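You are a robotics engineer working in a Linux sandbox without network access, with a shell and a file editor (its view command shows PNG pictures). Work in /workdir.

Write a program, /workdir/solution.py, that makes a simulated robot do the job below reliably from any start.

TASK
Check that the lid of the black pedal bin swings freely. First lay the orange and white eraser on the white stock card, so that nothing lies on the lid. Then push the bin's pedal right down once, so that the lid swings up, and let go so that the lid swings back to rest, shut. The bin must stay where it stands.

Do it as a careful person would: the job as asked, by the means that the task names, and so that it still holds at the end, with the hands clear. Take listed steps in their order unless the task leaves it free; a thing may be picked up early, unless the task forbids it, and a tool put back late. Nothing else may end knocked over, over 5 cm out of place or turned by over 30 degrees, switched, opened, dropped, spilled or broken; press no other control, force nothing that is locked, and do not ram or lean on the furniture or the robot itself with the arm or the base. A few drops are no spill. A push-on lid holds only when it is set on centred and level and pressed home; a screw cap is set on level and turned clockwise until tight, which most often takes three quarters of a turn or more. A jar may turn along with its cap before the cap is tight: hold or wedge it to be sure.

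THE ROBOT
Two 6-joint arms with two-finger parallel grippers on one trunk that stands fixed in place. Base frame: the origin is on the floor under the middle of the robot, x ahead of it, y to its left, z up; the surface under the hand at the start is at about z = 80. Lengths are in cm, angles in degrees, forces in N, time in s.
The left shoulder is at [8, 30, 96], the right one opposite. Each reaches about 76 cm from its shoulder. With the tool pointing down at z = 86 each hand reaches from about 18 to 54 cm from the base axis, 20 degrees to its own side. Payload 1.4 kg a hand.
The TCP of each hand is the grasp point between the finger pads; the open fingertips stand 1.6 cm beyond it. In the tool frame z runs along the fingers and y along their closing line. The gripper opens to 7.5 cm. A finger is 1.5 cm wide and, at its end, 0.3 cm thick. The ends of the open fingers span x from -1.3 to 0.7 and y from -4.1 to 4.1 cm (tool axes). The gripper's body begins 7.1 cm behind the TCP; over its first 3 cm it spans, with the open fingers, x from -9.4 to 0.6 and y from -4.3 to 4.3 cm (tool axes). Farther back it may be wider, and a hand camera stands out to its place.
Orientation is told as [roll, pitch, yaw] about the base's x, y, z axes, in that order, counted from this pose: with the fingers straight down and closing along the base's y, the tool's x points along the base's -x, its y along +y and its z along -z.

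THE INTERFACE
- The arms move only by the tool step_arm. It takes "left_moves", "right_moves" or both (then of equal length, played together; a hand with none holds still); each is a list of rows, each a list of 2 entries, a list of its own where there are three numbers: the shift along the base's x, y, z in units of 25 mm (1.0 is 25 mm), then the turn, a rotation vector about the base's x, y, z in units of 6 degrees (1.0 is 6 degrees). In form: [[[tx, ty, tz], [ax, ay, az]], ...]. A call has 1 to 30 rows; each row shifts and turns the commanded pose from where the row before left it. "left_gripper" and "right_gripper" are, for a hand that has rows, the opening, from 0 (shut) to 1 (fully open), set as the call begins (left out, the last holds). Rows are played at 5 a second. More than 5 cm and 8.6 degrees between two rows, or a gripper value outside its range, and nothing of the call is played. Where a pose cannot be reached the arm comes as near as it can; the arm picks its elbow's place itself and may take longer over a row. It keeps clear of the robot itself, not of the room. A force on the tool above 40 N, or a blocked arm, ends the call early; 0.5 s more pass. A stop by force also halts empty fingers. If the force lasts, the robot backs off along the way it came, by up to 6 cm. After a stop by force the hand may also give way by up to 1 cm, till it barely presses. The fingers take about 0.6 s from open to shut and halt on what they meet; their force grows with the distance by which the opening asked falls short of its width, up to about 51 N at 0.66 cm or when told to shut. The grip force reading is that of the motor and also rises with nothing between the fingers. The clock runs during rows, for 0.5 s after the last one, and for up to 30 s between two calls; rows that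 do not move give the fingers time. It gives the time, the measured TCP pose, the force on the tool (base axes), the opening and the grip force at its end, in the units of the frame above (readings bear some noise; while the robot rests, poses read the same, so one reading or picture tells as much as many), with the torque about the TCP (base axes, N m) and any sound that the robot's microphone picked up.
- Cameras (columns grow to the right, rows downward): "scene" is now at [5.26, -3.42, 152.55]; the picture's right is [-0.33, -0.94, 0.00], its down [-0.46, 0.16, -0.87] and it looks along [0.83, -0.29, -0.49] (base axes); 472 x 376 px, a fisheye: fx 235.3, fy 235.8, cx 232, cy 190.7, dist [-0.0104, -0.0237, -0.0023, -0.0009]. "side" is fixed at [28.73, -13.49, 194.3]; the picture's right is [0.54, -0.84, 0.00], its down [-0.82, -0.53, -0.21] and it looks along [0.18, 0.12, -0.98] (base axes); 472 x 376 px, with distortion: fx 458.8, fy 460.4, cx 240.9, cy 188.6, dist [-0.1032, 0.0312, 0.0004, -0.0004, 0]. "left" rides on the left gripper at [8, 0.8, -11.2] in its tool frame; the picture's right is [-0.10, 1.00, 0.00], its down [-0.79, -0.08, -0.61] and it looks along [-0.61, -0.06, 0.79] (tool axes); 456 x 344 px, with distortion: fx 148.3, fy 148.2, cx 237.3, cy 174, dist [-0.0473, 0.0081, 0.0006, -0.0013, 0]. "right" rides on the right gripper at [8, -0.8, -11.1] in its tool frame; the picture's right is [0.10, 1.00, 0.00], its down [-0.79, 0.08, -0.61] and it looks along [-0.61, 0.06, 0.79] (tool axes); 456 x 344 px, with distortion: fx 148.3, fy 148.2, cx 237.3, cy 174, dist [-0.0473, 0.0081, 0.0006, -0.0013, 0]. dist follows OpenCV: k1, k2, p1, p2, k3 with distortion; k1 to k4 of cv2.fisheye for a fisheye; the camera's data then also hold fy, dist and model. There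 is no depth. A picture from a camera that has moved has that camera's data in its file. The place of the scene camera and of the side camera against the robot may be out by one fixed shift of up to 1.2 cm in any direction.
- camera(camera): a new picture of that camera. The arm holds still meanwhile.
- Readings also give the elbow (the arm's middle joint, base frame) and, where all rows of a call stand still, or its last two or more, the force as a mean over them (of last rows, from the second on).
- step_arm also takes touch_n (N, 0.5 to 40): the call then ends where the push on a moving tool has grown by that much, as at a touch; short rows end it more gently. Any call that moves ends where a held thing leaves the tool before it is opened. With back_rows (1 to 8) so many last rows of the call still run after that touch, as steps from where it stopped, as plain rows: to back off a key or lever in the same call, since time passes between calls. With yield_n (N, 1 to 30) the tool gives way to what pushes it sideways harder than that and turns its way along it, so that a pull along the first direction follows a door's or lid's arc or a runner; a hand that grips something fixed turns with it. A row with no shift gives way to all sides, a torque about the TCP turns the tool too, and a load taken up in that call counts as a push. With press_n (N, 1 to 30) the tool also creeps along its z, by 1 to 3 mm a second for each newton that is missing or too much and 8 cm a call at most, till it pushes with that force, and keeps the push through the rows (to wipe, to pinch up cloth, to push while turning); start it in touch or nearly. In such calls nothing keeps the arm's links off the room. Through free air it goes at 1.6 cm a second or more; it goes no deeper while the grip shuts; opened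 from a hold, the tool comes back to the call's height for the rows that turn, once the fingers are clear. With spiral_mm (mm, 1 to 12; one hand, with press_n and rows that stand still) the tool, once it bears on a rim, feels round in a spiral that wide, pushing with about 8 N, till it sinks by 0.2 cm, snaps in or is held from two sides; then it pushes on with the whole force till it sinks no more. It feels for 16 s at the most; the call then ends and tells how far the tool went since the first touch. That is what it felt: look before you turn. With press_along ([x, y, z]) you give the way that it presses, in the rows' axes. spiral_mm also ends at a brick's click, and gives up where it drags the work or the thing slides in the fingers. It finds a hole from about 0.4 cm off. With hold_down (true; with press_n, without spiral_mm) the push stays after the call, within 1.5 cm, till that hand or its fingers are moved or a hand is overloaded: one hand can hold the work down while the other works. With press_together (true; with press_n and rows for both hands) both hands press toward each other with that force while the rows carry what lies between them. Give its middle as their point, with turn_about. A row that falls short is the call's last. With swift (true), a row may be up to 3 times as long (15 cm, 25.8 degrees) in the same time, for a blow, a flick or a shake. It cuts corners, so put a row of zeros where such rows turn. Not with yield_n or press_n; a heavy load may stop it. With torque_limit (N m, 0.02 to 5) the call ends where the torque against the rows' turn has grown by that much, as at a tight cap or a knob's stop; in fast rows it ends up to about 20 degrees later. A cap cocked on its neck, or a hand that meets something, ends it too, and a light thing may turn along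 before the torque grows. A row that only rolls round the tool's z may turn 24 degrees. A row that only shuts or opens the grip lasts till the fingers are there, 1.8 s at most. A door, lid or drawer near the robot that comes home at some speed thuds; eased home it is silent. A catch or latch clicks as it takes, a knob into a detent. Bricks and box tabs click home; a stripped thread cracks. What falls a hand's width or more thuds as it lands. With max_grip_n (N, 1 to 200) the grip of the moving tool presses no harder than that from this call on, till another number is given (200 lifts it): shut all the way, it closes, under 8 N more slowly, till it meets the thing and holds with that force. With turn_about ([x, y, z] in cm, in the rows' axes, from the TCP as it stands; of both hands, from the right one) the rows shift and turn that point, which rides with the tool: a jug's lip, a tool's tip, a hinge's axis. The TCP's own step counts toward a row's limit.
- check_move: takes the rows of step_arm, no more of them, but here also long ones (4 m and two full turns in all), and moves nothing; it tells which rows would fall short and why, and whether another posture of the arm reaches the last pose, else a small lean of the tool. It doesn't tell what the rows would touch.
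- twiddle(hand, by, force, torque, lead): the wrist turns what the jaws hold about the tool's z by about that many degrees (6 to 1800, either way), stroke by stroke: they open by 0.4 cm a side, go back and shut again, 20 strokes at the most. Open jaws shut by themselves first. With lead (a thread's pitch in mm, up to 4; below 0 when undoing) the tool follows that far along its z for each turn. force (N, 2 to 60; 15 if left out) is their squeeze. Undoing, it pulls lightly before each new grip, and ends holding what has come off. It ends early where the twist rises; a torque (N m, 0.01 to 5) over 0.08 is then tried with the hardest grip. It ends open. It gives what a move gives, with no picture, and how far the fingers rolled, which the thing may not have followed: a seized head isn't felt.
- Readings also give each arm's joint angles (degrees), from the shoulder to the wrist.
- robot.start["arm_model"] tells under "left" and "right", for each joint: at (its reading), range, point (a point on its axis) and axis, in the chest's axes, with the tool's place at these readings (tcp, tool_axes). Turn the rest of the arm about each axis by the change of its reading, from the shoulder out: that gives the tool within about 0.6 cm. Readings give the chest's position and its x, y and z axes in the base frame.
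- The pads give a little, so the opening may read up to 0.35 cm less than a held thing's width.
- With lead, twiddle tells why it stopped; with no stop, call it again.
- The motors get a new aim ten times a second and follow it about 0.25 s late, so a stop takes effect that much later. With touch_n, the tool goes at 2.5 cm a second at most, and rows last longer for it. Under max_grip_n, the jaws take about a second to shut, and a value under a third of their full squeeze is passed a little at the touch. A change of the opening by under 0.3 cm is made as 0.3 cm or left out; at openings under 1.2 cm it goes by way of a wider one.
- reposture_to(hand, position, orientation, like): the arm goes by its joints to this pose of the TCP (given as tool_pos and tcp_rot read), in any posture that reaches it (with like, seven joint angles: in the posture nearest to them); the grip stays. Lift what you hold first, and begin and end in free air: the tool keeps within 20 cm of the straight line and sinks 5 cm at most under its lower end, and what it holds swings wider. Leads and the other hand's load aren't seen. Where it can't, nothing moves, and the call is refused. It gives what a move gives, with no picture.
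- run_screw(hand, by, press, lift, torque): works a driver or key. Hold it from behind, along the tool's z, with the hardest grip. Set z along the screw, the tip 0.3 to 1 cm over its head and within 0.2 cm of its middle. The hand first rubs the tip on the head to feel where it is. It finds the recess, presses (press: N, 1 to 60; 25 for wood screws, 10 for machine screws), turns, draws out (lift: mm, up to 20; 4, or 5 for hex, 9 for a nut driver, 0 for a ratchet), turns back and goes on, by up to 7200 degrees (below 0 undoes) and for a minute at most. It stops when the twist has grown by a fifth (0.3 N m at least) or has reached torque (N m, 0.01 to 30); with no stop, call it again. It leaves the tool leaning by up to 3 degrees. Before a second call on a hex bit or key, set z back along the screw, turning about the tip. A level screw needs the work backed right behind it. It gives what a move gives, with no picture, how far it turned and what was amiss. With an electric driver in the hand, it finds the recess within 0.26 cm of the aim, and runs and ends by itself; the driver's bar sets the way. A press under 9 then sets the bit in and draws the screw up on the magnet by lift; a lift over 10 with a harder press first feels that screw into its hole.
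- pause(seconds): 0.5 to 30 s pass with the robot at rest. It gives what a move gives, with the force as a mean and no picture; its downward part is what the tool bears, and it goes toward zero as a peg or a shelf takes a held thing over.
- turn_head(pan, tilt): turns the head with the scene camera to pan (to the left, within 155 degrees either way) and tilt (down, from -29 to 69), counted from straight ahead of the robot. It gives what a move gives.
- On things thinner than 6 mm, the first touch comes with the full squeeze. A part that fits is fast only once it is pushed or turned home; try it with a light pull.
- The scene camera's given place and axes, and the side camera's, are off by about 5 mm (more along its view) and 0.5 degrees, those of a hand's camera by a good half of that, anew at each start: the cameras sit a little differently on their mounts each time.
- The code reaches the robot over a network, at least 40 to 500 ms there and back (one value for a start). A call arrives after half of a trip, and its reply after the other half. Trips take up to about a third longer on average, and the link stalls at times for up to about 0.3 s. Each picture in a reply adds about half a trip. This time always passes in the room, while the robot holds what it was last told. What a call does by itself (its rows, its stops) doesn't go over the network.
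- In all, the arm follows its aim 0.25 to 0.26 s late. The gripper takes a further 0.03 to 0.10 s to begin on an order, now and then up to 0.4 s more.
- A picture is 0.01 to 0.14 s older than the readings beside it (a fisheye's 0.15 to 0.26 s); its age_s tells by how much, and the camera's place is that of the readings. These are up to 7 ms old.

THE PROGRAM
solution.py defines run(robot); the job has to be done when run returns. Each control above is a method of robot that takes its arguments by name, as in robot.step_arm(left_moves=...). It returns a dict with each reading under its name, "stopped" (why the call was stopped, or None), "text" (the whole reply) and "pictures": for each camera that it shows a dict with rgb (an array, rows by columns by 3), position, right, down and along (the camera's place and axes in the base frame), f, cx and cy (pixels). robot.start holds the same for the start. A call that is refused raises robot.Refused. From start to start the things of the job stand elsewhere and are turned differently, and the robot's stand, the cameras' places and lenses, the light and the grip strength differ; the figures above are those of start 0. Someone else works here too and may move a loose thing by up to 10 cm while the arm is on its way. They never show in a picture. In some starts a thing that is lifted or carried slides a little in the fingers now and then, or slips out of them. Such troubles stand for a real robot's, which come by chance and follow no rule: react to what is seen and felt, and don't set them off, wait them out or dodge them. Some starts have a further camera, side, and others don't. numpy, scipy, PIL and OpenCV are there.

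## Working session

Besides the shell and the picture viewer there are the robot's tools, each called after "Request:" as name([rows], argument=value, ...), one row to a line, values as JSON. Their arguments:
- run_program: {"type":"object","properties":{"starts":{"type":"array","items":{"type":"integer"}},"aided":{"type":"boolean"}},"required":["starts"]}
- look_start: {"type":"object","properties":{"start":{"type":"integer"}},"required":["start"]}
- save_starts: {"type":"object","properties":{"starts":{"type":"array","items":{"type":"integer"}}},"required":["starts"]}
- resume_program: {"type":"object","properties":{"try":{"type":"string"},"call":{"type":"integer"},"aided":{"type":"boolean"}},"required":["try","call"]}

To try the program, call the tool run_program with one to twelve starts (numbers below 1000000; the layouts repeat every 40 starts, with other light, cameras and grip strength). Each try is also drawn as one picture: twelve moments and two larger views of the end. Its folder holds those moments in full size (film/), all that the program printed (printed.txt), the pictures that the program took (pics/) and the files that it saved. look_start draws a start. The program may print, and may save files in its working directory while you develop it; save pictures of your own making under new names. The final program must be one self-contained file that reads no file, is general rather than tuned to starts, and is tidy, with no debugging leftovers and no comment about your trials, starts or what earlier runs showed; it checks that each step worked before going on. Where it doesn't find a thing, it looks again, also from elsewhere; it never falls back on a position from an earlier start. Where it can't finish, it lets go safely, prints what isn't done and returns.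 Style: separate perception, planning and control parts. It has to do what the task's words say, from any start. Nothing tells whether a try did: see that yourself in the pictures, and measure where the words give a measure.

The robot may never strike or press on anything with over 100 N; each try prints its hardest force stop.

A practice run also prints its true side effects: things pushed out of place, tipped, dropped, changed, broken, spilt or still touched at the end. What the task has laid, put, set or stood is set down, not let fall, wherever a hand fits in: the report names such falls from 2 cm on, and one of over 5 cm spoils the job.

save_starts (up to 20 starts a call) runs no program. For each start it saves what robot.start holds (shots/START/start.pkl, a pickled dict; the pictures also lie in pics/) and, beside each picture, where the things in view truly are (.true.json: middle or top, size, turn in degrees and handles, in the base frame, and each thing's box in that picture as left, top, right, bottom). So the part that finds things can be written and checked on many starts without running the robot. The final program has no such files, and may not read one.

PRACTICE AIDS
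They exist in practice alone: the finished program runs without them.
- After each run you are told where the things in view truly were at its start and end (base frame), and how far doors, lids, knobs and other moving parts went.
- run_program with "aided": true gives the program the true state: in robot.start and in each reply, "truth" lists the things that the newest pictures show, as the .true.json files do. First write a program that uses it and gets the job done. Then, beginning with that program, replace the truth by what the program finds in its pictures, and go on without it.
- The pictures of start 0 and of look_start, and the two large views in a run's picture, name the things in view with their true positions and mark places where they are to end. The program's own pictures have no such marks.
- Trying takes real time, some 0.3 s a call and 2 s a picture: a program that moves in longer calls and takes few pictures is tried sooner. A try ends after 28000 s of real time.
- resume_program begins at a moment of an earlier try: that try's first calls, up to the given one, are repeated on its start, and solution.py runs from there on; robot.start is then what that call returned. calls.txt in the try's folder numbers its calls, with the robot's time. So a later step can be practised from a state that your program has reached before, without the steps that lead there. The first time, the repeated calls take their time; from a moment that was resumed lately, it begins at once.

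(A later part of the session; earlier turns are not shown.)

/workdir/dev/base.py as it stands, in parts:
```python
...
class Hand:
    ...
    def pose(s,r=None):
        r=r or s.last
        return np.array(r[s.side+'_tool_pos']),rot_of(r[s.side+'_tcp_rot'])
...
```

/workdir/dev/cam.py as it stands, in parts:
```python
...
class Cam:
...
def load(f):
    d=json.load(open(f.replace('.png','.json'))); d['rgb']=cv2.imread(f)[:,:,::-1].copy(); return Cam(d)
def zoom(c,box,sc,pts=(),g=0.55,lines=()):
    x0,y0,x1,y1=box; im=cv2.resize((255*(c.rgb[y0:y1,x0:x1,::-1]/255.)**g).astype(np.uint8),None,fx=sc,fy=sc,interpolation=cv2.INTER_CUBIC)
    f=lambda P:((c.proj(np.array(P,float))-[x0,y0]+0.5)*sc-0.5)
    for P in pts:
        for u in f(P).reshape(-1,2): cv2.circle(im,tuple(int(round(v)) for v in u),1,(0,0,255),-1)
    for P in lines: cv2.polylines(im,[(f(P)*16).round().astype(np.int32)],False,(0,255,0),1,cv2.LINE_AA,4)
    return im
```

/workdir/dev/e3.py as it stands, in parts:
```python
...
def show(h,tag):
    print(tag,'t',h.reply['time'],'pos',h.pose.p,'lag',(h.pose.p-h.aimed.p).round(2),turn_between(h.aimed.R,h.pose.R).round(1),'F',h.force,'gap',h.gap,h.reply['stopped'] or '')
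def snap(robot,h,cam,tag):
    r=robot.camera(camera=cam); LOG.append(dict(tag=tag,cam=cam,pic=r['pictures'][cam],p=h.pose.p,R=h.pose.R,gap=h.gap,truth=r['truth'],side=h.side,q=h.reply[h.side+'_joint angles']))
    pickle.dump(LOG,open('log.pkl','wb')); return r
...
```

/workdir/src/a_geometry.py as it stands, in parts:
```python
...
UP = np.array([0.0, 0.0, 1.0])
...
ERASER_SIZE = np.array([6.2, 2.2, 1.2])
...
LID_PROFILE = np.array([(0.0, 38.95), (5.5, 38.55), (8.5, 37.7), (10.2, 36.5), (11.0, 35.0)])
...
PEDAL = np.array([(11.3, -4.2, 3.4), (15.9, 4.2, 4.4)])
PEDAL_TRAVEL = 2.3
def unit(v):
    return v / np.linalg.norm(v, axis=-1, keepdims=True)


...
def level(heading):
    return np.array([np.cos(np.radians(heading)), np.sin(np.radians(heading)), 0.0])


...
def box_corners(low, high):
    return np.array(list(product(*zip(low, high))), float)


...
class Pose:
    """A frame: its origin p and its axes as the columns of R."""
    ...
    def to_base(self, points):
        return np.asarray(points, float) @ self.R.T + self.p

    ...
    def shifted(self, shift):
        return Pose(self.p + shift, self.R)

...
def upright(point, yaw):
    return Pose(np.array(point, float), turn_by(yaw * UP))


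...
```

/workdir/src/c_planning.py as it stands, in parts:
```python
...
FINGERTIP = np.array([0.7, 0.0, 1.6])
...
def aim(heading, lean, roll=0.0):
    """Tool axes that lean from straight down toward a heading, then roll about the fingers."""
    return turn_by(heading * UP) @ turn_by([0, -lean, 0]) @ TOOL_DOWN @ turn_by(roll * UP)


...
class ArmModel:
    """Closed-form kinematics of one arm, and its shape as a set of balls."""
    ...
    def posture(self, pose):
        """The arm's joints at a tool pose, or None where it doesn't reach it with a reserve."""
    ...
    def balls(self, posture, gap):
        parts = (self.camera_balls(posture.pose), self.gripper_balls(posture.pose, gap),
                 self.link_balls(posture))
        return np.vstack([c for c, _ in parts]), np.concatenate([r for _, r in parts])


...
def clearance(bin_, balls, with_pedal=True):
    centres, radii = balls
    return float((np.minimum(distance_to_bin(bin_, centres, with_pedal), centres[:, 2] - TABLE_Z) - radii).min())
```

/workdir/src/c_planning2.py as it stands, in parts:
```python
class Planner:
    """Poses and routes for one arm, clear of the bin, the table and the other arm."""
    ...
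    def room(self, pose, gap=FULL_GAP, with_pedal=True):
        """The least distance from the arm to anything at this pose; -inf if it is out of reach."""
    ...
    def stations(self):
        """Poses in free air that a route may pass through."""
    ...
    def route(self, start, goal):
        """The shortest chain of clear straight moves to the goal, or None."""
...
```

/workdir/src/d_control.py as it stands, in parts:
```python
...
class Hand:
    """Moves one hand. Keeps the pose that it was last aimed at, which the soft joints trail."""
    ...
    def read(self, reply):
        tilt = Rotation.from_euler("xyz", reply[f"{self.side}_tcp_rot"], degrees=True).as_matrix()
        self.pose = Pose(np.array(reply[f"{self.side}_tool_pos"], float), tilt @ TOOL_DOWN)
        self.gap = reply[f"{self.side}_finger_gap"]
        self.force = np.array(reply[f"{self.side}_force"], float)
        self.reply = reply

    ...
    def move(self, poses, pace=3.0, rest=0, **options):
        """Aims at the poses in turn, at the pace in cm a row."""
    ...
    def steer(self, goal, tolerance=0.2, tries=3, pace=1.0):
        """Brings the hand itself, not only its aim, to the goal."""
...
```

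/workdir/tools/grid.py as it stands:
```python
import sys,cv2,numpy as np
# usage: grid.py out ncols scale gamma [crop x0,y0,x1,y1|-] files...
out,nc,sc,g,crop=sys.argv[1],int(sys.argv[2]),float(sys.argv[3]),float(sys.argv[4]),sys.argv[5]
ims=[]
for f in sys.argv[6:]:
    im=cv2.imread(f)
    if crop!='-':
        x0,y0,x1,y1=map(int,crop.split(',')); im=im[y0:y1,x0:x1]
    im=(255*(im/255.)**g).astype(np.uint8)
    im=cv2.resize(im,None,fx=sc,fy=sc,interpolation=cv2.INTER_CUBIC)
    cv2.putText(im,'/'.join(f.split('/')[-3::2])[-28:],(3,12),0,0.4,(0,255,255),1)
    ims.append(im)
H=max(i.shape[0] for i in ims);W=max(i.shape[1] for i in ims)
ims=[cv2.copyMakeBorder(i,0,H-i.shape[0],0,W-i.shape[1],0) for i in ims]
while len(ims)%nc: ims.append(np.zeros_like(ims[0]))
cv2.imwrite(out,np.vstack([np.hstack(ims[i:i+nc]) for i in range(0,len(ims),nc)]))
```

View /workdir/view/g.png

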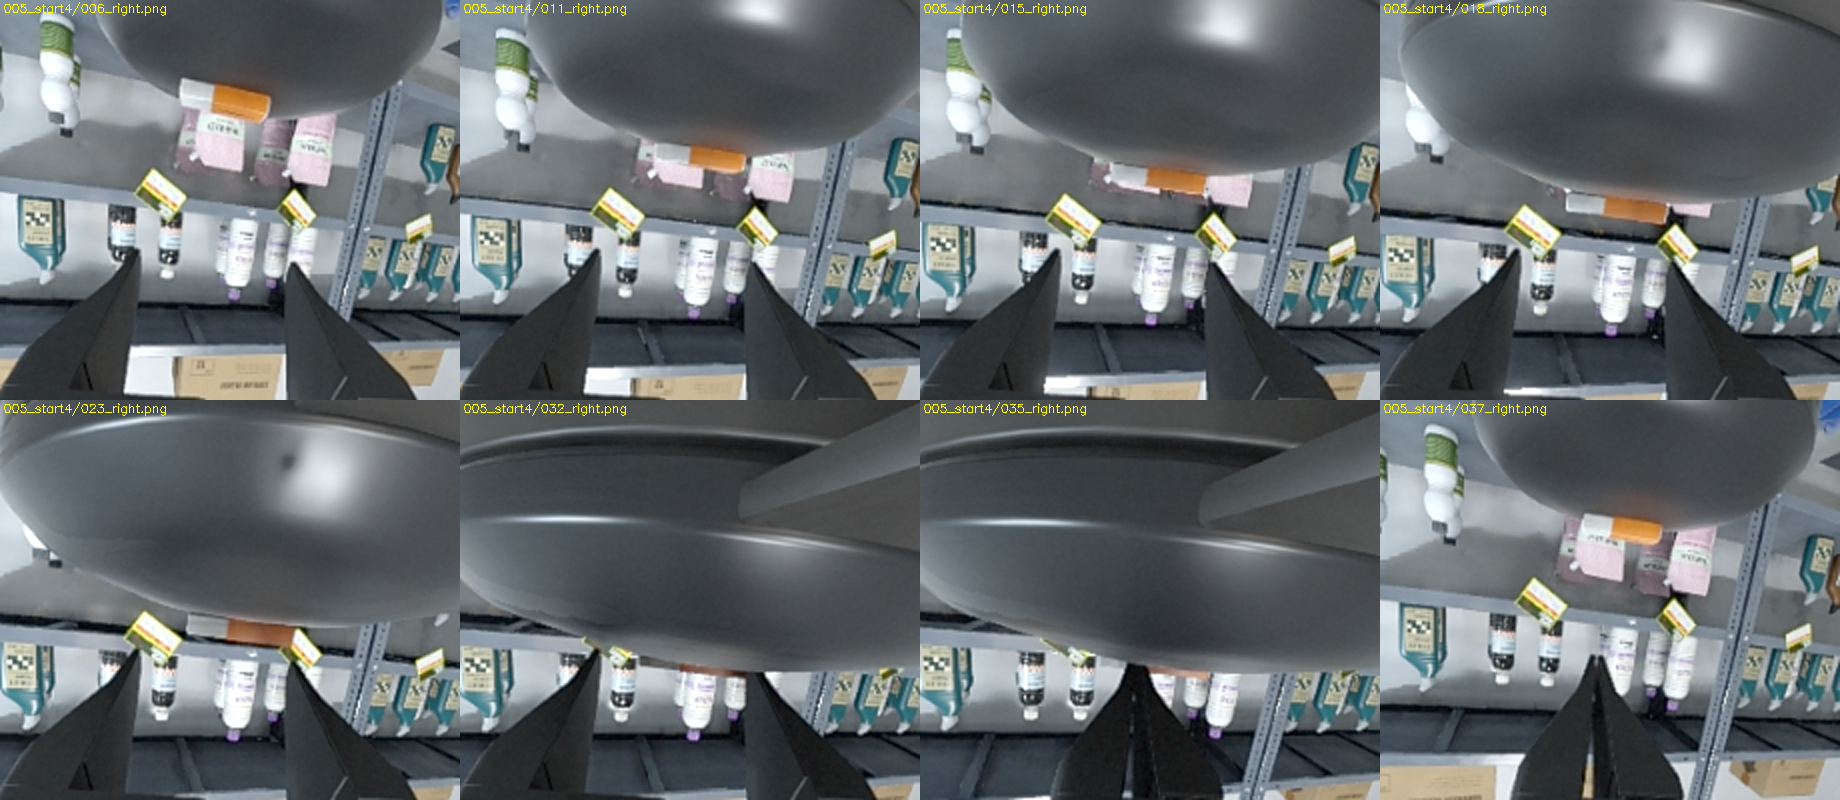

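```bash
cd /workdir; cat > tools/t4.py <<'E'
import sys,pickle; sys.path.insert(0,'dev')
exec(open('src/a_geometry.py').read())
from cam import *
L=pickle.load(open(sys.argv[1]+'/log.pkl','rb'))
ims=[]
for l in L:
    t={x['name']:x for x in l['truth']}
    e=t.get('eraser'); print(l['tag'],l['cam'],l['p'],e)
    if l['cam']=='scene' or e is None: continue
    c=Cam(l['pic']); E=upright(e['centre'],e['yaw']); C=E.to_base(box_corners(-ERASER_SIZE/2,ERASER_SIZE/2))
    b=np.array(t['pedal bin']['centre'])*[1,1,0]+[0,0,80] if 'pedal bin' in t else np.array([55,-10,80]);a=np.linspace(0,2*np.pi,60)
    pts=[b+np.c_[r*np.cos(a),r*np.sin(a),z+0*a] for r,z in LID_PROFILE]
    T=Pose(l['p'],l['R']); pts.append(T.to_base([[x,s*l['gap']/2,1.6] for s in(-1,1) for x in(0.7,-0.8)]))
    ims.append(zoom(c,(100,0,400,220),2,pts,g=0.6,lines=[C[[0,1,3,2,0,4,5,7,6,4]],C[[1,5]],C[[3,7]],C[[2,6]]]))
cv2.imwrite('view/g.png',np.vstack([np.hstack(ims[:3]),np.hstack(ims[3:6])]))
E
python3 tools/t4.py runs/005_start4 | cut -c1-220; head -12 runs/005_start4/calls.txt
```

```text
head scene [39.87 30.   88.59] {'name': 'eraser', 'centre': [54.7, -12.1, 119.4], 'size': [6.2, 2.2, 1.2], 'yaw': -77.0, 'tilt': 4, 'foot_top_z': [118.6, 120.2]}
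h9 right [ 45.35 -14.36 129.51] {'name': 'eraser', 'centre': [54.7, -12.1, 119.4], 'size': [6.2, 2.2, 1.2], 'yaw': -77.0, 'tilt': 4, 'foot_top_z': [118.6, 120.2]}
h6 right [ 48.45 -13.62 126.13] {'name': 'eraser', 'centre': [56.8, -9.9, 119.5], 'size': [6.2, 2.2, 1.2], 'yaw': -78.0, 'tilt': 4, 'foot_top_z': [118.8, 120.1]}
h4 right [ 50.38 -13.11 124.4 ] {'name': 'eraser', 'centre': [56.8, -9.9, 119.5], 'size': [6.2, 2.2, 1.2], 'yaw': -78.0, 'tilt': 4, 'foot_top_z': [118.8, 120.1]}
h2.5 right [ 51.77 -12.71 122.65] {'name': 'eraser', 'centre': [56.8, -9.9, 119.5], 'size': [6.2, 2.2, 1.2], 'yaw': -78.0, 'tilt': 4, 'foot_top_z': [118.8, 120.1]}
h scene [ 51.77 -12.71 122.65] {'name': 'eraser', 'centre': [56.8, -9.9, 119.5], 'size': [6.2, 2.2, 1.2], 'yaw': -78.0, 'tilt': 4, 'foot_top_z': [118.8, 120.1]}
h1.2 right [ 53.17 -12.43 121.43] {'name': 'eraser', 'centre': [56.8, -9.9, 119.5], 'size': [6.2, 2.2, 1.2], 'yaw': -78.0, 'tilt': 4, 'foot_top_z': [118.8, 120.1]}
down right [ 54.35 -12.12 119.61] {'name': 'eraser', 'centre': [56.8, -9.9, 119.5], 'size': [6.2, 2.2, 1.2], 'yaw': -78.0, 'tilt': 4, 'foot_top_z': [118.8, 120.1]}
grip right [ 54.39 -12.1  119.61] {'name': 'eraser', 'centre': [56.8, -9.9, 119.5], 'size': [6.2, 2.2, 1.2], 'yaw': -78.0, 'tilt': 4, 'foot_top_z': [118.8, 120.1]}
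lift right [ 45.46 -14.2  128.82] {'name': 'eraser', 'centre': [56.8, -9.9, 119.5], 'size': [6.2, 2.2, 1.2], 'yaw': -78.0, 'tilt': 4, 'foot_top_z': [118.8, 120.1]}
lift scene [ 45.46 -14.2  128.82] {'name': 'eraser', 'centre': [56.8, -9.9, 119.5], 'size': [6.2, 2.2, 1.2], 'yaw': -78.0, 'tilt': 4, 'foot_top_z': [118.8, 120.1]}
above right [40.    9.46 90.23] {'name': 'eraser', 'centre': [56.8, -9.9, 119.5], 'size': [6.2, 2.2, 1.2], 'yaw': -78.0, 'tilt': 4, 'foot_top_z': [118.8, 120.1]}
1 1.4 s turn_head
2 1.8 s camera
3 7.2 s step_arm
4 8.2 s step_arm
5 8.5 s camera
6 10.7 s step_arm
7 11.9 s step_arm
8 13.1 s step_arm
9 13.3 s camera
10 15.1 s step_arm
11 16.3 s step_arm
12 17.5 s step_armTraceback (most recent call last):
  File "/workdir/tools/t4.py", line 14, in <module>
    ims.append(zoom(c,(100,0,400,220),2,pts,g=0.6,lines=[C[[0,1,3,2,0,4,5,7,6,4]],C[[1,5]],C[[3,7]],C[[2,6]]]))
               ~~~~^^^^^^^^^^^^^^^^^^^^^^^^^^^^^^^^^^^^^^^^^^^^^^^^^^^^^^^^^^^^^^^^^^^^^^^^^^^^^^^^^^^^^^^^^^^
  File "/workdir/dev/cam.py", line 31, in zoom
    for u in f(P).reshape(-1,2): cv2.circle(im,tuple(int(round(v)) for v in u),1,(0,0,255),-1)
                                 ~~~~~~~~~~^^^^^^^^^^^^^^^^^^^^^^^^^^^^^^^^^^^^^^^^^^^^^^^^^^^
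cv2.error: OpenCV(4.12.0) :-1: error: (-5:Bad argument) in function 'circle'
> Overload resolution failed:
>  - Can't parse 'center'. Sequence item with index 0 has a wrong type
>  - Can't parse 'center'. Sequence item with index 0 has a wrong type
```

View /workdir/view/g.png

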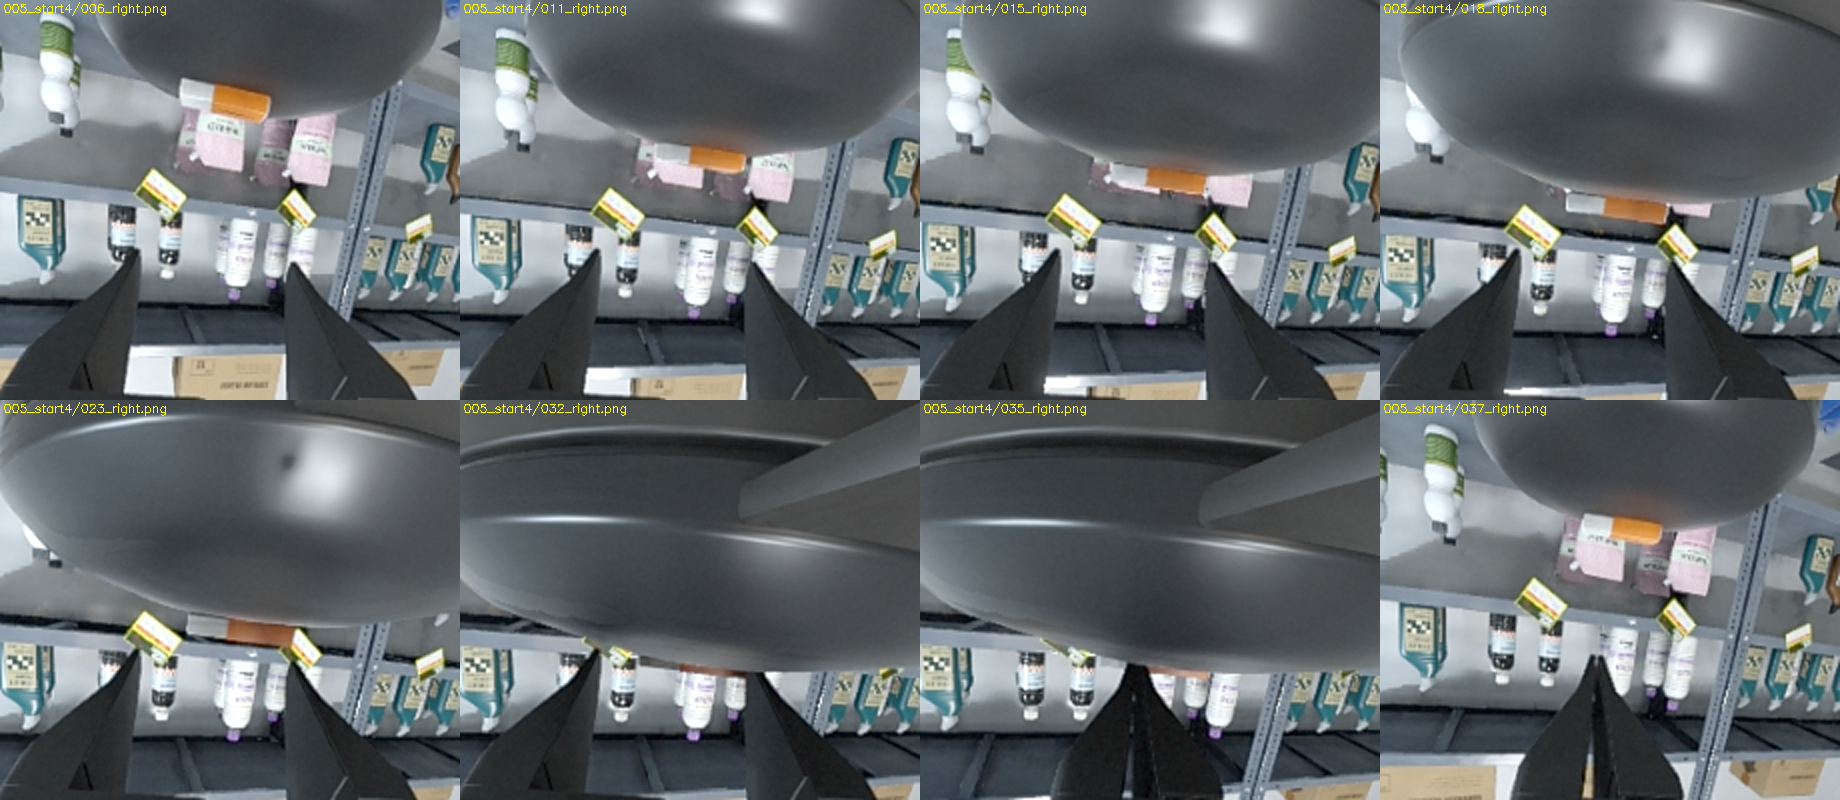

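```bash
cd /workdir; sed -i 's/f=lambda P:((c.proj(np.array(P,float))-\[x0,y0\]+0.5)\*sc-0.5)/f=lambda P:np.clip((c.proj(np.array(P,float))-[x0,y0]+0.5)*sc-0.5,-5000,5000)/' dev/cam.py; python3 tools/t4.py runs/005_start4 >/dev/null
```

```text
(no output)
```

View /workdir/view/g.png

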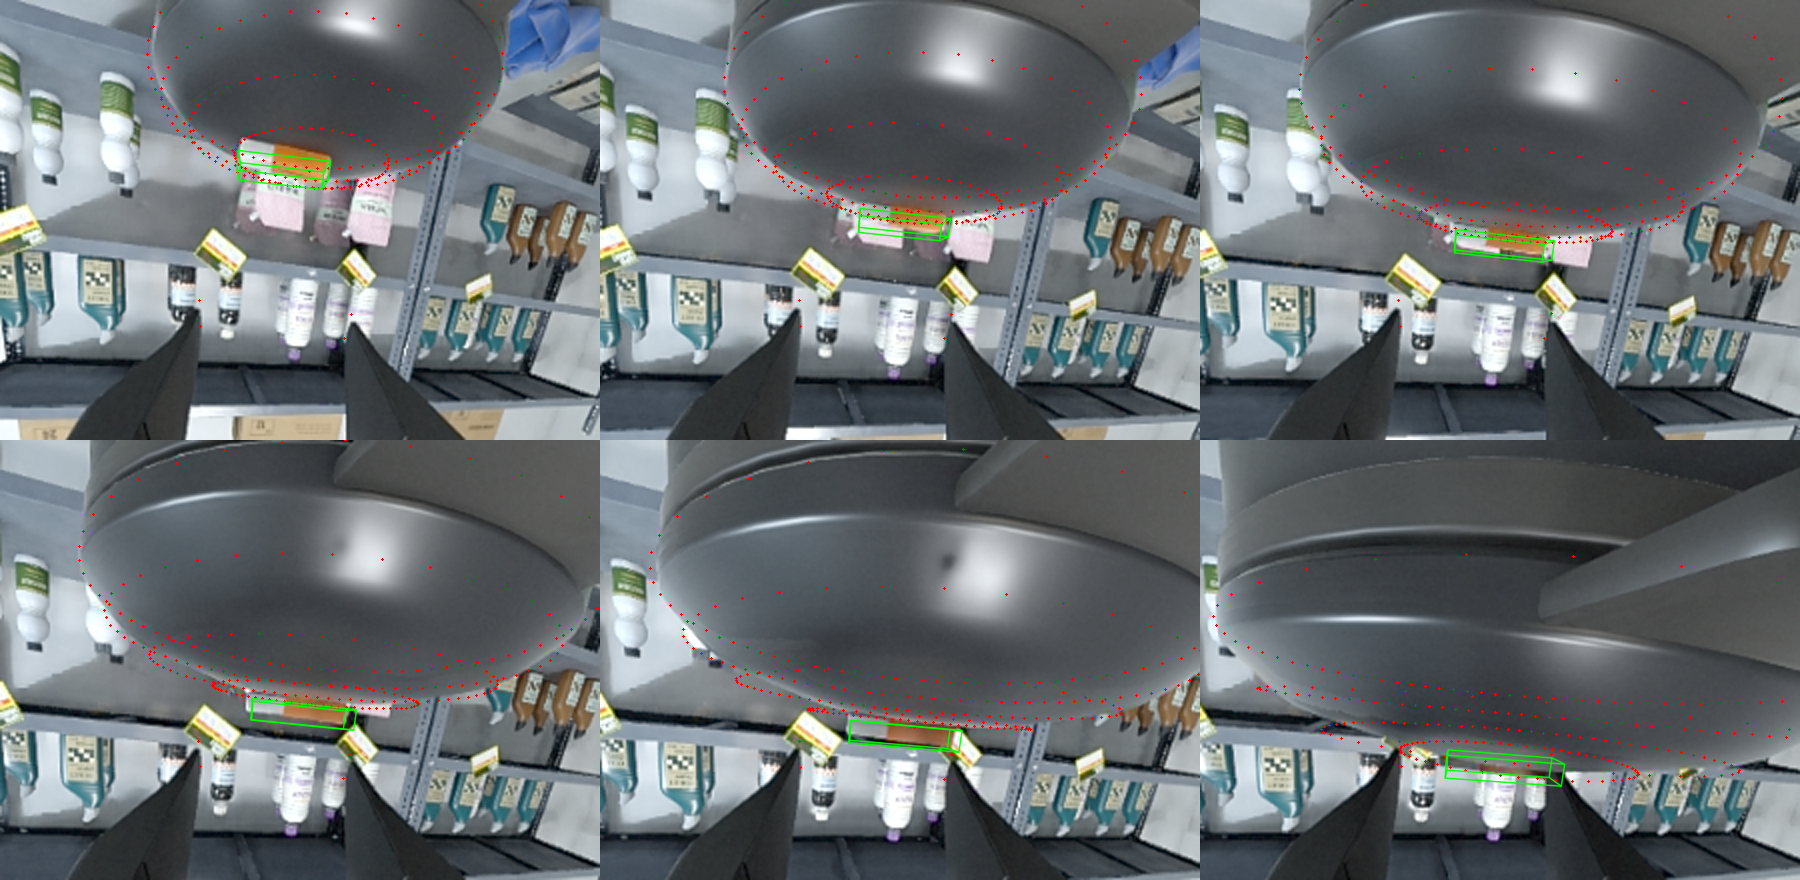

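```bash
cd /workdir; cat > dev/press.py <<'E'
def press_options(a,B,r=14.4):
    out=[]
    spot=B.to_base([r,0,PEDAL[1,2]])
    for h,lean,roll in product(range(-100,101,10),range(0,46,5),range(-180,180,15)):
        R=aim(h,lean,roll); tipl=np.array([0.1,0,1.6]); P=Pose(spot-R@tipl,R); Q=P.shifted(-PEDAL_TRAVEL*UP)
        po=a.posture(P); pq=a.posture(Q)
        if po is None or pq is None: continue
        cl=min(clearance(B,a.balls(po,0),False),clearance(B,a.balls(pq,0),False))
        if cl<1.0: continue
        across=np.cross(UP,unit((po.wrist-a.base)*[1,1,0]))
        lev=np.array([np.cross(spot-po.knuckle,UP)@across,np.cross(spot-po.wrist,UP)@po.swing_axis,np.cross(spot-po.wrist,UP)@R[:,2]])
        out.append((np.linalg.norm(lev)-2*min(cl,2.5),a.side,h,lean,roll,round(cl,1),lev.round(1),po.angles.round(),len(out),P))
    return sorted(out,key=lambda o:o[0])
E
cat > tools/t5.py <<'E'
import pickle,sys,time
exec(open('src/a_geometry.py').read()+open('src/c_planning.py').read()+open('src/c_planning2.py').read()+open('dev/press.py').read())
st=pickle.load(open('shots/0/start.pkl','rb'))
A={s:ArmModel(st,s) for s in('left','right')}
for b in ((60,-5),(60,-15),(50,-5),(50,-15)):
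    B=upright([*b,80],180)
    for a in A.values():
        for o in press_options(a,B)[:2]: print(b,round(o[0],1),*o[1:8])
E
python3 tools/t5.py
```

```text
(60, -5) 2.8 left -10 20 75 2.3 [-3.3  6.4  1.5] [-49.  56.  51.  57. 102.  38.]
(60, -5) 3.1 left -10 15 75 1.4 [-1.7  5.5  1.1] [-48.  64.  36.  68.  99.  38.]
(60, -5) 3.4 right -10 20 -90 2.3 [-2.  -7.5 -1.5] [ 42.  43.  76.  48.  74. -40.]
(60, -5) 3.5 right 0 20 -90 2.4 [-3.6 -7.2 -1.5] [ 41.  39.  83.  43.  77. -50.]
(60, -15) 5.1 left -40 30 45 2.8 [-9.1  3.9  1.6] [-53.  63.  41.  47.  96.  34.]
(60, -15) 5.1 left -50 25 60 2.2 [-8.6  3.8  1.6] [-53.  66.  35.  55.  91.  58.]
(60, -15) 4.2 right -10 20 -105 2.5 [-4.5 -7.8 -1.5] [ 32.  28. 102.  35.  77. -65.]
(60, -15) 4.4 right -20 20 -105 2.2 [-2.7 -8.3 -1.5] [ 32.  31.  96.  40.  74. -54.]
(50, -5) 2.4 left -10 20 75 2.3 [-1.9  6.5  1.5] [-58.  41.  79.  47. 105.  29.]
(50, -5) 2.7 left -20 20 60 1.8 [-3.   5.4  1.3] [-57.  38.  82.  43. 102.  25.]
(50, -5) 2.7 right 10 20 -75 2.3 [-3.1 -6.4 -1.5] [ 50.  23. 107.  34.  77. -37.]
(50, -5) 3.0 right 10 15 -75 1.4 [-1.6 -5.5 -1.1] [ 49.  26. 101.  41.  81. -37.]
(50, -15) 2.6 left -20 25 60 2.6 [-3.7  6.4  1.6] [-64.  58.  47.  56. 107.  19.]
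(50, -15) 2.6 left -30 20 60 1.9 [-3.5  5.3  1.3] [-63.  60.  44.  59. 101.  29.]
(50, -15) 3.4 right -10 20 -90 2.3 [-2.2 -7.5 -1.5] [ 40.  14. 120.  32.  75. -42.]
(50, -15) 3.5 right 0 20 -90 2.4 [-3.9 -7.2 -1.5] [ 40.  11. 125.  29.  77. -52.]
```

```bash
cd /workdir; cat > tools/t6.py <<'E'
import pickle,sys,time
exec(open('src/a_geometry.py').read()+open('src/c_planning.py').read()+open('src/c_planning2.py').read()+open('src/d_control.py').read())
class Rb: start=pickle.load(open('shots/0/start.pkl','rb'))
H={s:Hand(Rb,s) for s in('left','right')}
B=upright([60,-10,80],180); h=H['right']; pl=Planner(h.arm,B,H['left'].balls())
tip=np.array([58,-8.6,118.8]); R=aim(-25,83); G=Pose(tip-R@FINGERTIP,R)
for d in (0,3,6,9):
    P=G.shifted(d*(UP-level(-25))); po=h.arm.posture(P); print(d,pl.room(P),po and (po.angles.round(),po.spare_reach))
print([ (s.p.round()) for s in pl.stations()])
E
python3 tools/t6.py
cat > dev/e4.py <<'E'

def run(robot):
    H={s:Hand(robot,s) for s in('left','right')}
    b=T(robot.start,'pedal bin')['centre']; B=upright([b[0],b[1],80],180)
    h=H['right']; o=H['left']
    robot.turn_head(pan=-8,tilt=45)
    R=aim(0,20,-90); spot=B.to_base([14.4,0,4.4]); P=Pose(spot-R@[0.1,0,1.6],R)
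    pl=Planner(h.arm,B,o.balls()); up=h.pose.shifted(6*UP)
    back=-R[:,2]
    path=pl.route(up,P.shifted(9*back)); print([p.p.round() for p in path])
    h.move([up]+path,rest=2,opening=0); show(h,'hover'); snap(robot,h,h.side,'p9'); snap(robot,h,'scene','p9')
    h.steer(P.shifted(5*back)); show(h,'h'); snap(robot,h,h.side,'p5')
    h.steer(P.shifted(2*UP)); show(h,'h'); snap(robot,h,h.side,'p2')
    def st():
        r=h.reply; print('      ',T(r,'pedal')['now'],T(r,'pedal bin lid')['now'],T(r,'pedal bin')['centre'],T(r,'pedal bin')['tilt'],(h.pose.p-P.p).round(2),[l for l in r['text'].split('\n') if l.split(':')[0] not in robot.start and 'joints allow' not in l])
    h.move([h.aimed.shifted(-1*UP)],1,rest=1); show(h,'d')
    for i in range(16):
        ok=h.move([h.aimed.shifted(-0.5*UP)],1,rest=2); show(h,'d'); st()
        if not ok or h.force[2]>33: break
    snap(robot,h,h.side,'pdown'); snap(robot,h,'scene','pdown')
    for i in range(9):
        ok=h.move([h.aimed.shifted(1*UP)],1,rest=2); show(h,'u'); st()
    h.move([P.shifted(12*back)],rest=1); snap(robot,h,'scene','end')
E
sed -n '1,/^def best/p' dev/e3.py | head -n -1 > dev/util.py
cat src/a_geometry.py src/c_planning.py src/c_planning2.py src/d_control.py dev/util.py dev/e4.py > solution.py
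```

```text
0 1.683229190035195 (array([39., 31., 50., 24., 27., 14.]), np.float64(2.5988401912186205))
3 5.378816275742525 (array([42., 33., 39., 35., 24., 16.]), np.float64(1.2665348887033474))
6 -inf None
9 -inf None
[array([ 35., -36.,  97.]), array([ 45., -38.,  97.]), array([ 39., -37., 112.]), array([ 49., -39., 112.]), array([ 41., -37., 128.]), array([ 50., -39., 130.]), array([ 36., -27.,  97.]), array([ 46., -27.,  97.]), array([ 40., -27., 112.]), array([ 50., -26., 112.]), array([ 42., -27., 128.]), array([ 51., -26., 130.]), array([ 34., -19.,  97.]), array([ 38., -17., 112.]), array([ 39., -17., 128.]), array([ 48., -13., 130.]), array([ 29., -11.,  97.]), array([37., -4., 97.]), array([ 32.,  -8., 112.]), array([ 40.,  -2., 112.]), array([ 34.,  -7., 128.]), array([ 40.,  -1., 130.]), array([23., -5., 97.]), array([28.,  3., 97.]), array([ 25.,  -2., 112.]), array([ 31.,   6., 112.]), array([ 26.,  -0., 128.]), array([ 31.,   7., 130.])]
```

Request:
run_program(starts=[0], aided=true)

```text
start 0: the program crashed; ended at 36 s after 25 calls; force stops 0; side effects: eraser tipped; bin pedal is still touched; picture: runs/006_start0/film.png
truly, at the start (base frame, cm): eraser middle [58.0, -8.6, 119.4], turned 155.0 degrees; stock card middle [57.1, 16.0, 80.0], turned -111.0 degrees; pedal middle [46.5, -10.0, 83.9], turned to -0.0 degrees (shut 0.0, open 6.0); pedal bin middle [60.0, -10.0, 97.2], turned -90.0 degrees; sponge middle [68.0, 33.0, 81.6]; rubber stamp middle [68.0, -38.0, 83.9], turned -90.0 degrees; spray bottle middle [67.5, 48.0, 93.5], turned -70.0 degrees; ink pad middle [77.0, -29.0, 80.8], turned -90.0 degrees; spray bottle trigger middle [66.2, 51.4, 102.5], turned to -0.0 degrees (shut 0.0, open 20.0);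 pedal bin lid middle [59.9, -10.0, 116.3], turned to -0.0 degrees (shut 0.0, open 94.0)
truly, at the end (base frame, cm): eraser middle [84.0, -2.9, 80.6], turned -111.0 degrees; stock card middle [57.1, 16.0, 80.0], turned -111.0 degrees; pedal middle [46.6, -10.0, 81.5], turned to 6.5 degrees (shut 0.0, open 6.0); pedal bin middle [60.0, -10.0, 97.2], turned -90.0 degrees; sponge middle [68.0, 33.0, 81.6]; spray bottle middle [67.5, 48.0, 93.5], turned -70.0 degrees; ink pad middle [77.0, -29.0, 80.8], turned -90.0 degrees; rubber stamp middle [68.0, -38.0, 83.9], turned -90.0 degrees; spray bottle trigger middle [66.2, 51.4, 102.5], turned to -0.0 degrees (shut 0.0, open 20.0)
truly, parts that move: pedal turns from 0 (shut) to 6 (open) degrees: -0 at the start, -0 to 6.5 on the way, 6.5 at the end; spray bottle trigger turns from 0 (shut) to 20 (open) degrees: -0 at the start, -0 to -0 on the way, -0 at the end; pedal bin lid turns from 0 (shut) to 94 (open) degrees: -0 at the start, -0 to 49 on the way, 49 at the end
left_mean force: [0.19, 0.03, -0.2]', 'right_mean force: [-1.21, 2.18, 11.68]']
d t 27.1 pos [45.34 -9.65 86.18] lag [-0.04  0.17  3.03] [-0.9 -1.6 -0.1] F [-1.4  2.8 13.7] gap 0.0 
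       0.0 0.0 [60.0, -10.0, 97.2] 0 [0.29 0.25 0.28] ['left_mean force: [-0.27, 0.14, 0.13]', 'right_mean force: [-2.16, 2.53, 13.92]']
d t 28.5 pos [45.33 -9.63 86.08] lag [-0.05  0.19  3.43] [-1.1 -1.9 -0. ] F [-2.5  2.6 14.8] gap 0.0 
       0.2 1.7 [60.0, -10.0, 97.2] 0 [0.28 0.27 0.18] ['left_mean force: [-0.09, -0.07, 0.09]', 'right_mean force: [-3.25, 2.33, 15.18]']
d t 29.9 pos [45.34 -9.64 85.96] lag [-0.04  0.18  3.81] [-1.1 -2.  -0. ] F [-5.2  0.7 16.2] gap 0.0 
       0.3 3.5 [60.0, -10.0, 97.2] 0 [0.29 0.26 0.06] ['left_mean force: [0.32, 0.02, 0.14]', 'right_mean force: [-4.77, 1.46, 16.57]']
d t 31.3 pos [45.33 -9.63 85.74] lag [-0.05  0.19  4.09] [-1.2 -2.3  0. ] F [-7.6  0.4 16.7] gap 0.0 
       0.9 9.0 [60.0, -10.0, 97.2] 0 [ 0.28  0.27 -0.16] ['left_mean force: [0.16, -0.37, 0.3]', 'right_mean force: [-5.81, 0.49, 17.04]']
d t 32.6 pos [45.32 -9.63 85.41] lag [-0.06  0.19  4.26] [-1.2 -2.2  0. ] F [-6.7  0.2 17.5] gap 0.0 
       1.7 17.7 [60.0, -10.0, 97.2] 0 [ 0.27  0.27 -0.49] ['left_mean force: [0.09, 0.08, 0.26]', 'right_mean force: [-7.13, 0.16, 17.94]']
d t 34.0 pos [45.32 -9.63 84.32] lag [-0.06  0.19  3.67] [-1.4 -2.   0. ] F [-5.4 -0.8 14.5] gap 0.0 
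       4.7 49.0 [60.0, -10.0, 97.2] 0 [ 0.27  0.27 -1.58] ['left_mean force: [-0.19, 0.06, 0.08]', 'right_mean force: [-6.14, 0.48, 15.84]', 'heard: thud, click']
d t 35.4 pos [45.35 -9.61 83.62] lag [-0.03  0.21  3.47] [-1.4 -2.1 -0.1] F [-5.1  0.3 13.6] gap 0.0 
Traceback (most recent call last):
  File "solution.py", line 385, in run
    ok=h.move([h.aimed.shifted(-0.5*UP)],1,rest=2); show(h,'d'); st()
                                                                 ~~^^
  File "solution.py", line 382, in st
    r=h.reply; print('      ',T(r,'pedal')['now'],T(r,'pedal bin lid')['now'],T(r,'pedal bin')['centre'],T(r,'pedal bin')['tilt'],(h.pose.p-P.p).round(2),[l for l in r['text'].split('\n') if l.split(':')[0] not in robot.start and 'joints allow' not in l])
                                                  ~~~~~~~~~~~~~~~~~~~~^^^^^^^
TypeError: 'NoneType' object is not subscriptable
```

View /workdir/runs/006_start0/film.png

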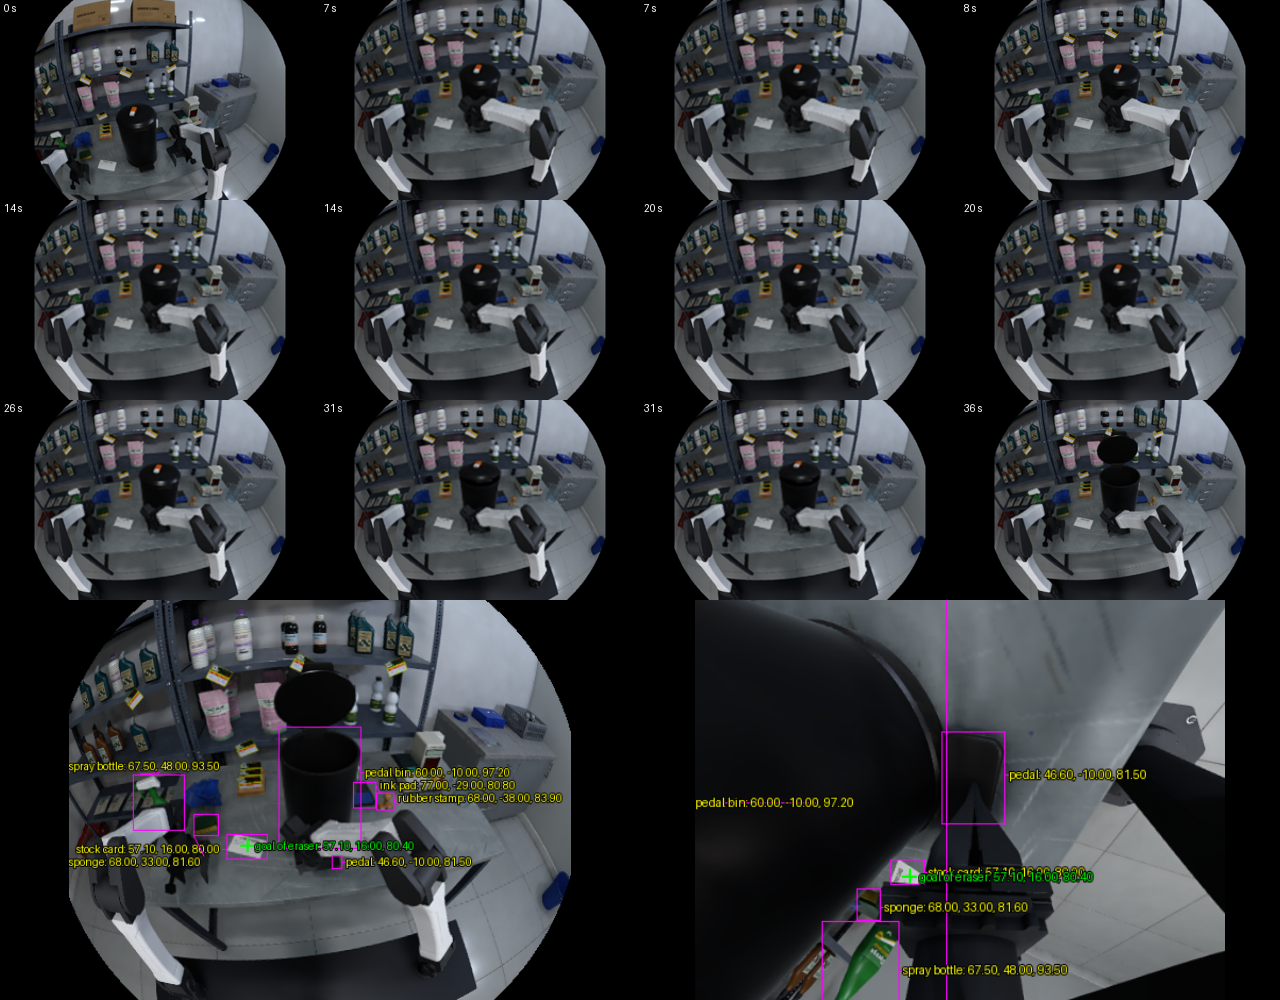

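```bash
cd /workdir; cut -c1-130 runs/006_start0/printed.txt | head -18; P=runs/006_start0/pics; python3 tools/grid.py view/g.png 4 1 0.6 - $(ls $P/*.png | tail -4)
```

```text
[array([ 34., -19.,  97.]), array([ 29., -11.,  97.]), array([ 42., -10.,  94.])]
hover t 7.0 pos [41.65 -9.84 94.5 ] lag [-0.32  0.06  0.14] [ 0.4  0.3 -0.2] F [-4.  -1.9 -0.2] gap 0.0 
h t 12.2 pos [43.33 -9.96 90.51] lag [0.11 0.23 0.37] [ 0.4 -0.7  0.1] F [0.6 2.  0.8] gap 0.0 
h t 15.5 pos [45.09 -9.9  87.82] lag [-0.29 -0.08  0.17] [-0.4 -0.  -0.1] F [-3.9 -1.9  0.4] gap 0.0 
d t 17.3 pos [45.44 -9.67 87.4 ] lag [0.06 0.15 0.75] [ 0.2 -0.7 -0.2] F [-0.9  0.6  2.5] gap 0.0 
d t 18.7 pos [45.41 -9.67 86.86] lag [0.03 0.15 0.71] [ 0.1 -0.6 -0.2] F [-1.3  0.5  2.5] gap 0.0 
       -0.0 -0.0 [60.0, -10.0, 97.2] 0 [0.36 0.23 0.96] ['left_mean force: [0.03, -0.35, 0.09]', 'right_mean force: [-0.63, -0.05,
d t 20.1 pos [45.39 -9.7  86.4 ] lag [0.01 0.12 0.75] [ 0.1 -0.6 -0.2] F [-0.8 -0.3  2.2] gap 0.0 
       0.0 -0.0 [60.0, -10.0, 97.2] 0 [0.34 0.2  0.5 ] ['left_mean force: [0.02, -0.12, -0.26]', 'right_mean force: [-0.52, -0.25,
d t 21.5 pos [45.4  -9.7  86.36] lag [0.02 0.12 1.21] [ 0.1 -0.6 -0.2] F [1.3 1.7 5.5] gap 0.0 
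       0.0 -0.0 [60.0, -10.0, 97.2] 0 [0.35 0.2  0.46] ['left_mean force: [-0.07, 0.52, -0.11]', 'right_mean force: [1.14, 2.52, 5
d t 22.9 pos [45.37 -9.7  86.29] lag [-0.01  0.12  1.64] [-0.1 -0.8 -0.2] F [-0.5  2.4  5.6] gap 0.0 
       0.0 -0.0 [60.0, -10.0, 97.2] 0 [0.32 0.2  0.39] ['left_mean force: [0.0, -0.17, -0.32]', 'right_mean force: [-0.21, 1.9, 7.
d t 24.3 pos [45.36 -9.68 86.25] lag [-0.02  0.14  2.1 ] [-0.4 -1.1 -0.1] F [-0.8  1.5  9.5] gap 0.0 
       0.0 -0.0 [60.0, -10.0, 97.2] 0 [0.31 0.22 0.35] ['left_mean force: [-0.38, 0.05, 0.2]', 'right_mean force: [-0.61, 2.12, 10
d t 25.7 pos [45.35 -9.68 86.23] lag [-0.03  0.14  2.58] [-0.6 -1.3 -0.1] F [-1.9  2.2 11.9] gap 0.0 
       0.0 -0.0 [60.0, -10.0, 97.2] 0 [0.3  0.22 0.33] ['left_mean force: [0.19, 0.03, -0.2]', 'right_mean force: [-1.21, 2.18, 11
d t 27.1 pos [45.34 -9.65 86.18] lag [-0.04  0.17  3.03] [-0.9 -1.6 -0.1] F [-1.4  2.8 13.7] gap 0.0 
```

View /workdir/view/g.png

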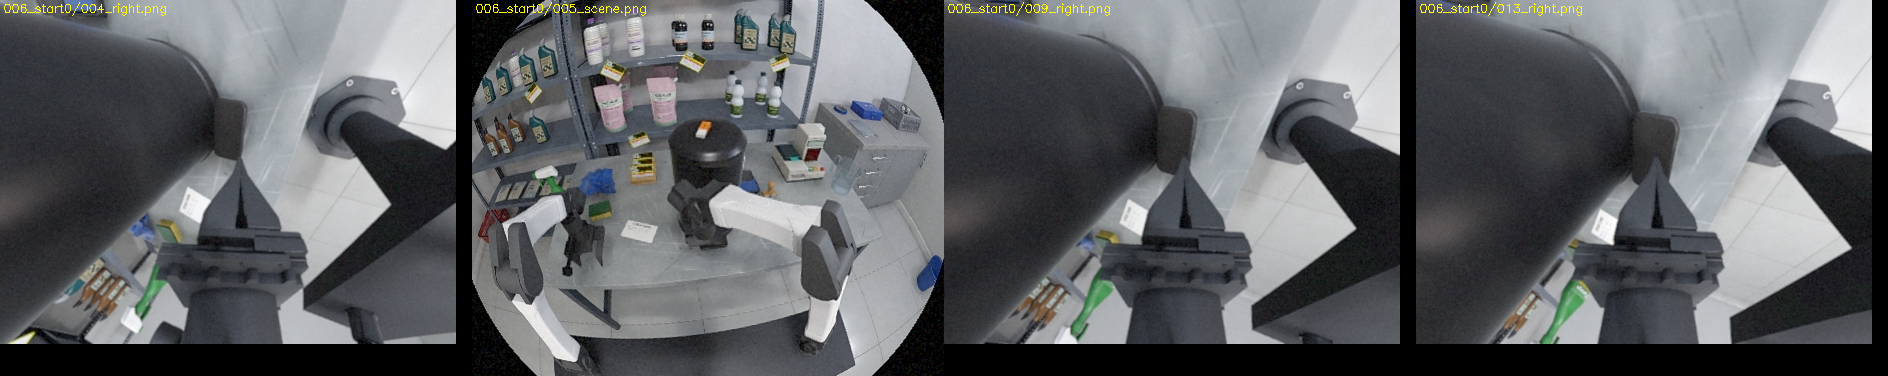

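```bash
cd /workdir; cat > dev/e5.py <<'E'

def run(robot):
    class Hh(Hand):
        def __init__(s,robot,side): s.robot,s.side=robot,side; s.read(robot.start); s.aimed=s.pose
    h=Hh(robot,'right')
    def st():
        r=h.reply; g=lambda n,k:(T(r,n) or {}).get(k)
        print('   ',h.pose.p,(h.aimed.p[2]).round(2),r.get('right_mean force'),g('pedal','now'),g('pedal bin lid','now'),g('pedal bin','centre'),g('pedal bin','tilt'),r.get('heard'))
    for i in range(8):
        ok=h.move([h.aimed.shifted(-0.5*UP)],1,rest=2); st()
        if i==2: snap(robot,h,'scene','open'); snap(robot,h,'right','open')
        if not ok or h.force[2]>31: break
    snap(robot,h,'scene','open2')
    for i in range(14):
        ok=h.move([h.aimed.shifted(0.8*UP)],1,rest=2); st()
    h.move([h.aimed.shifted([-5,0,6])],rest=1); snap(robot,h,'scene','end')
E
cat src/a_geometry.py src/c_planning.py src/c_planning2.py src/d_control.py dev/util.py dev/e5.py > solution.py
```

```text
(no output)
```

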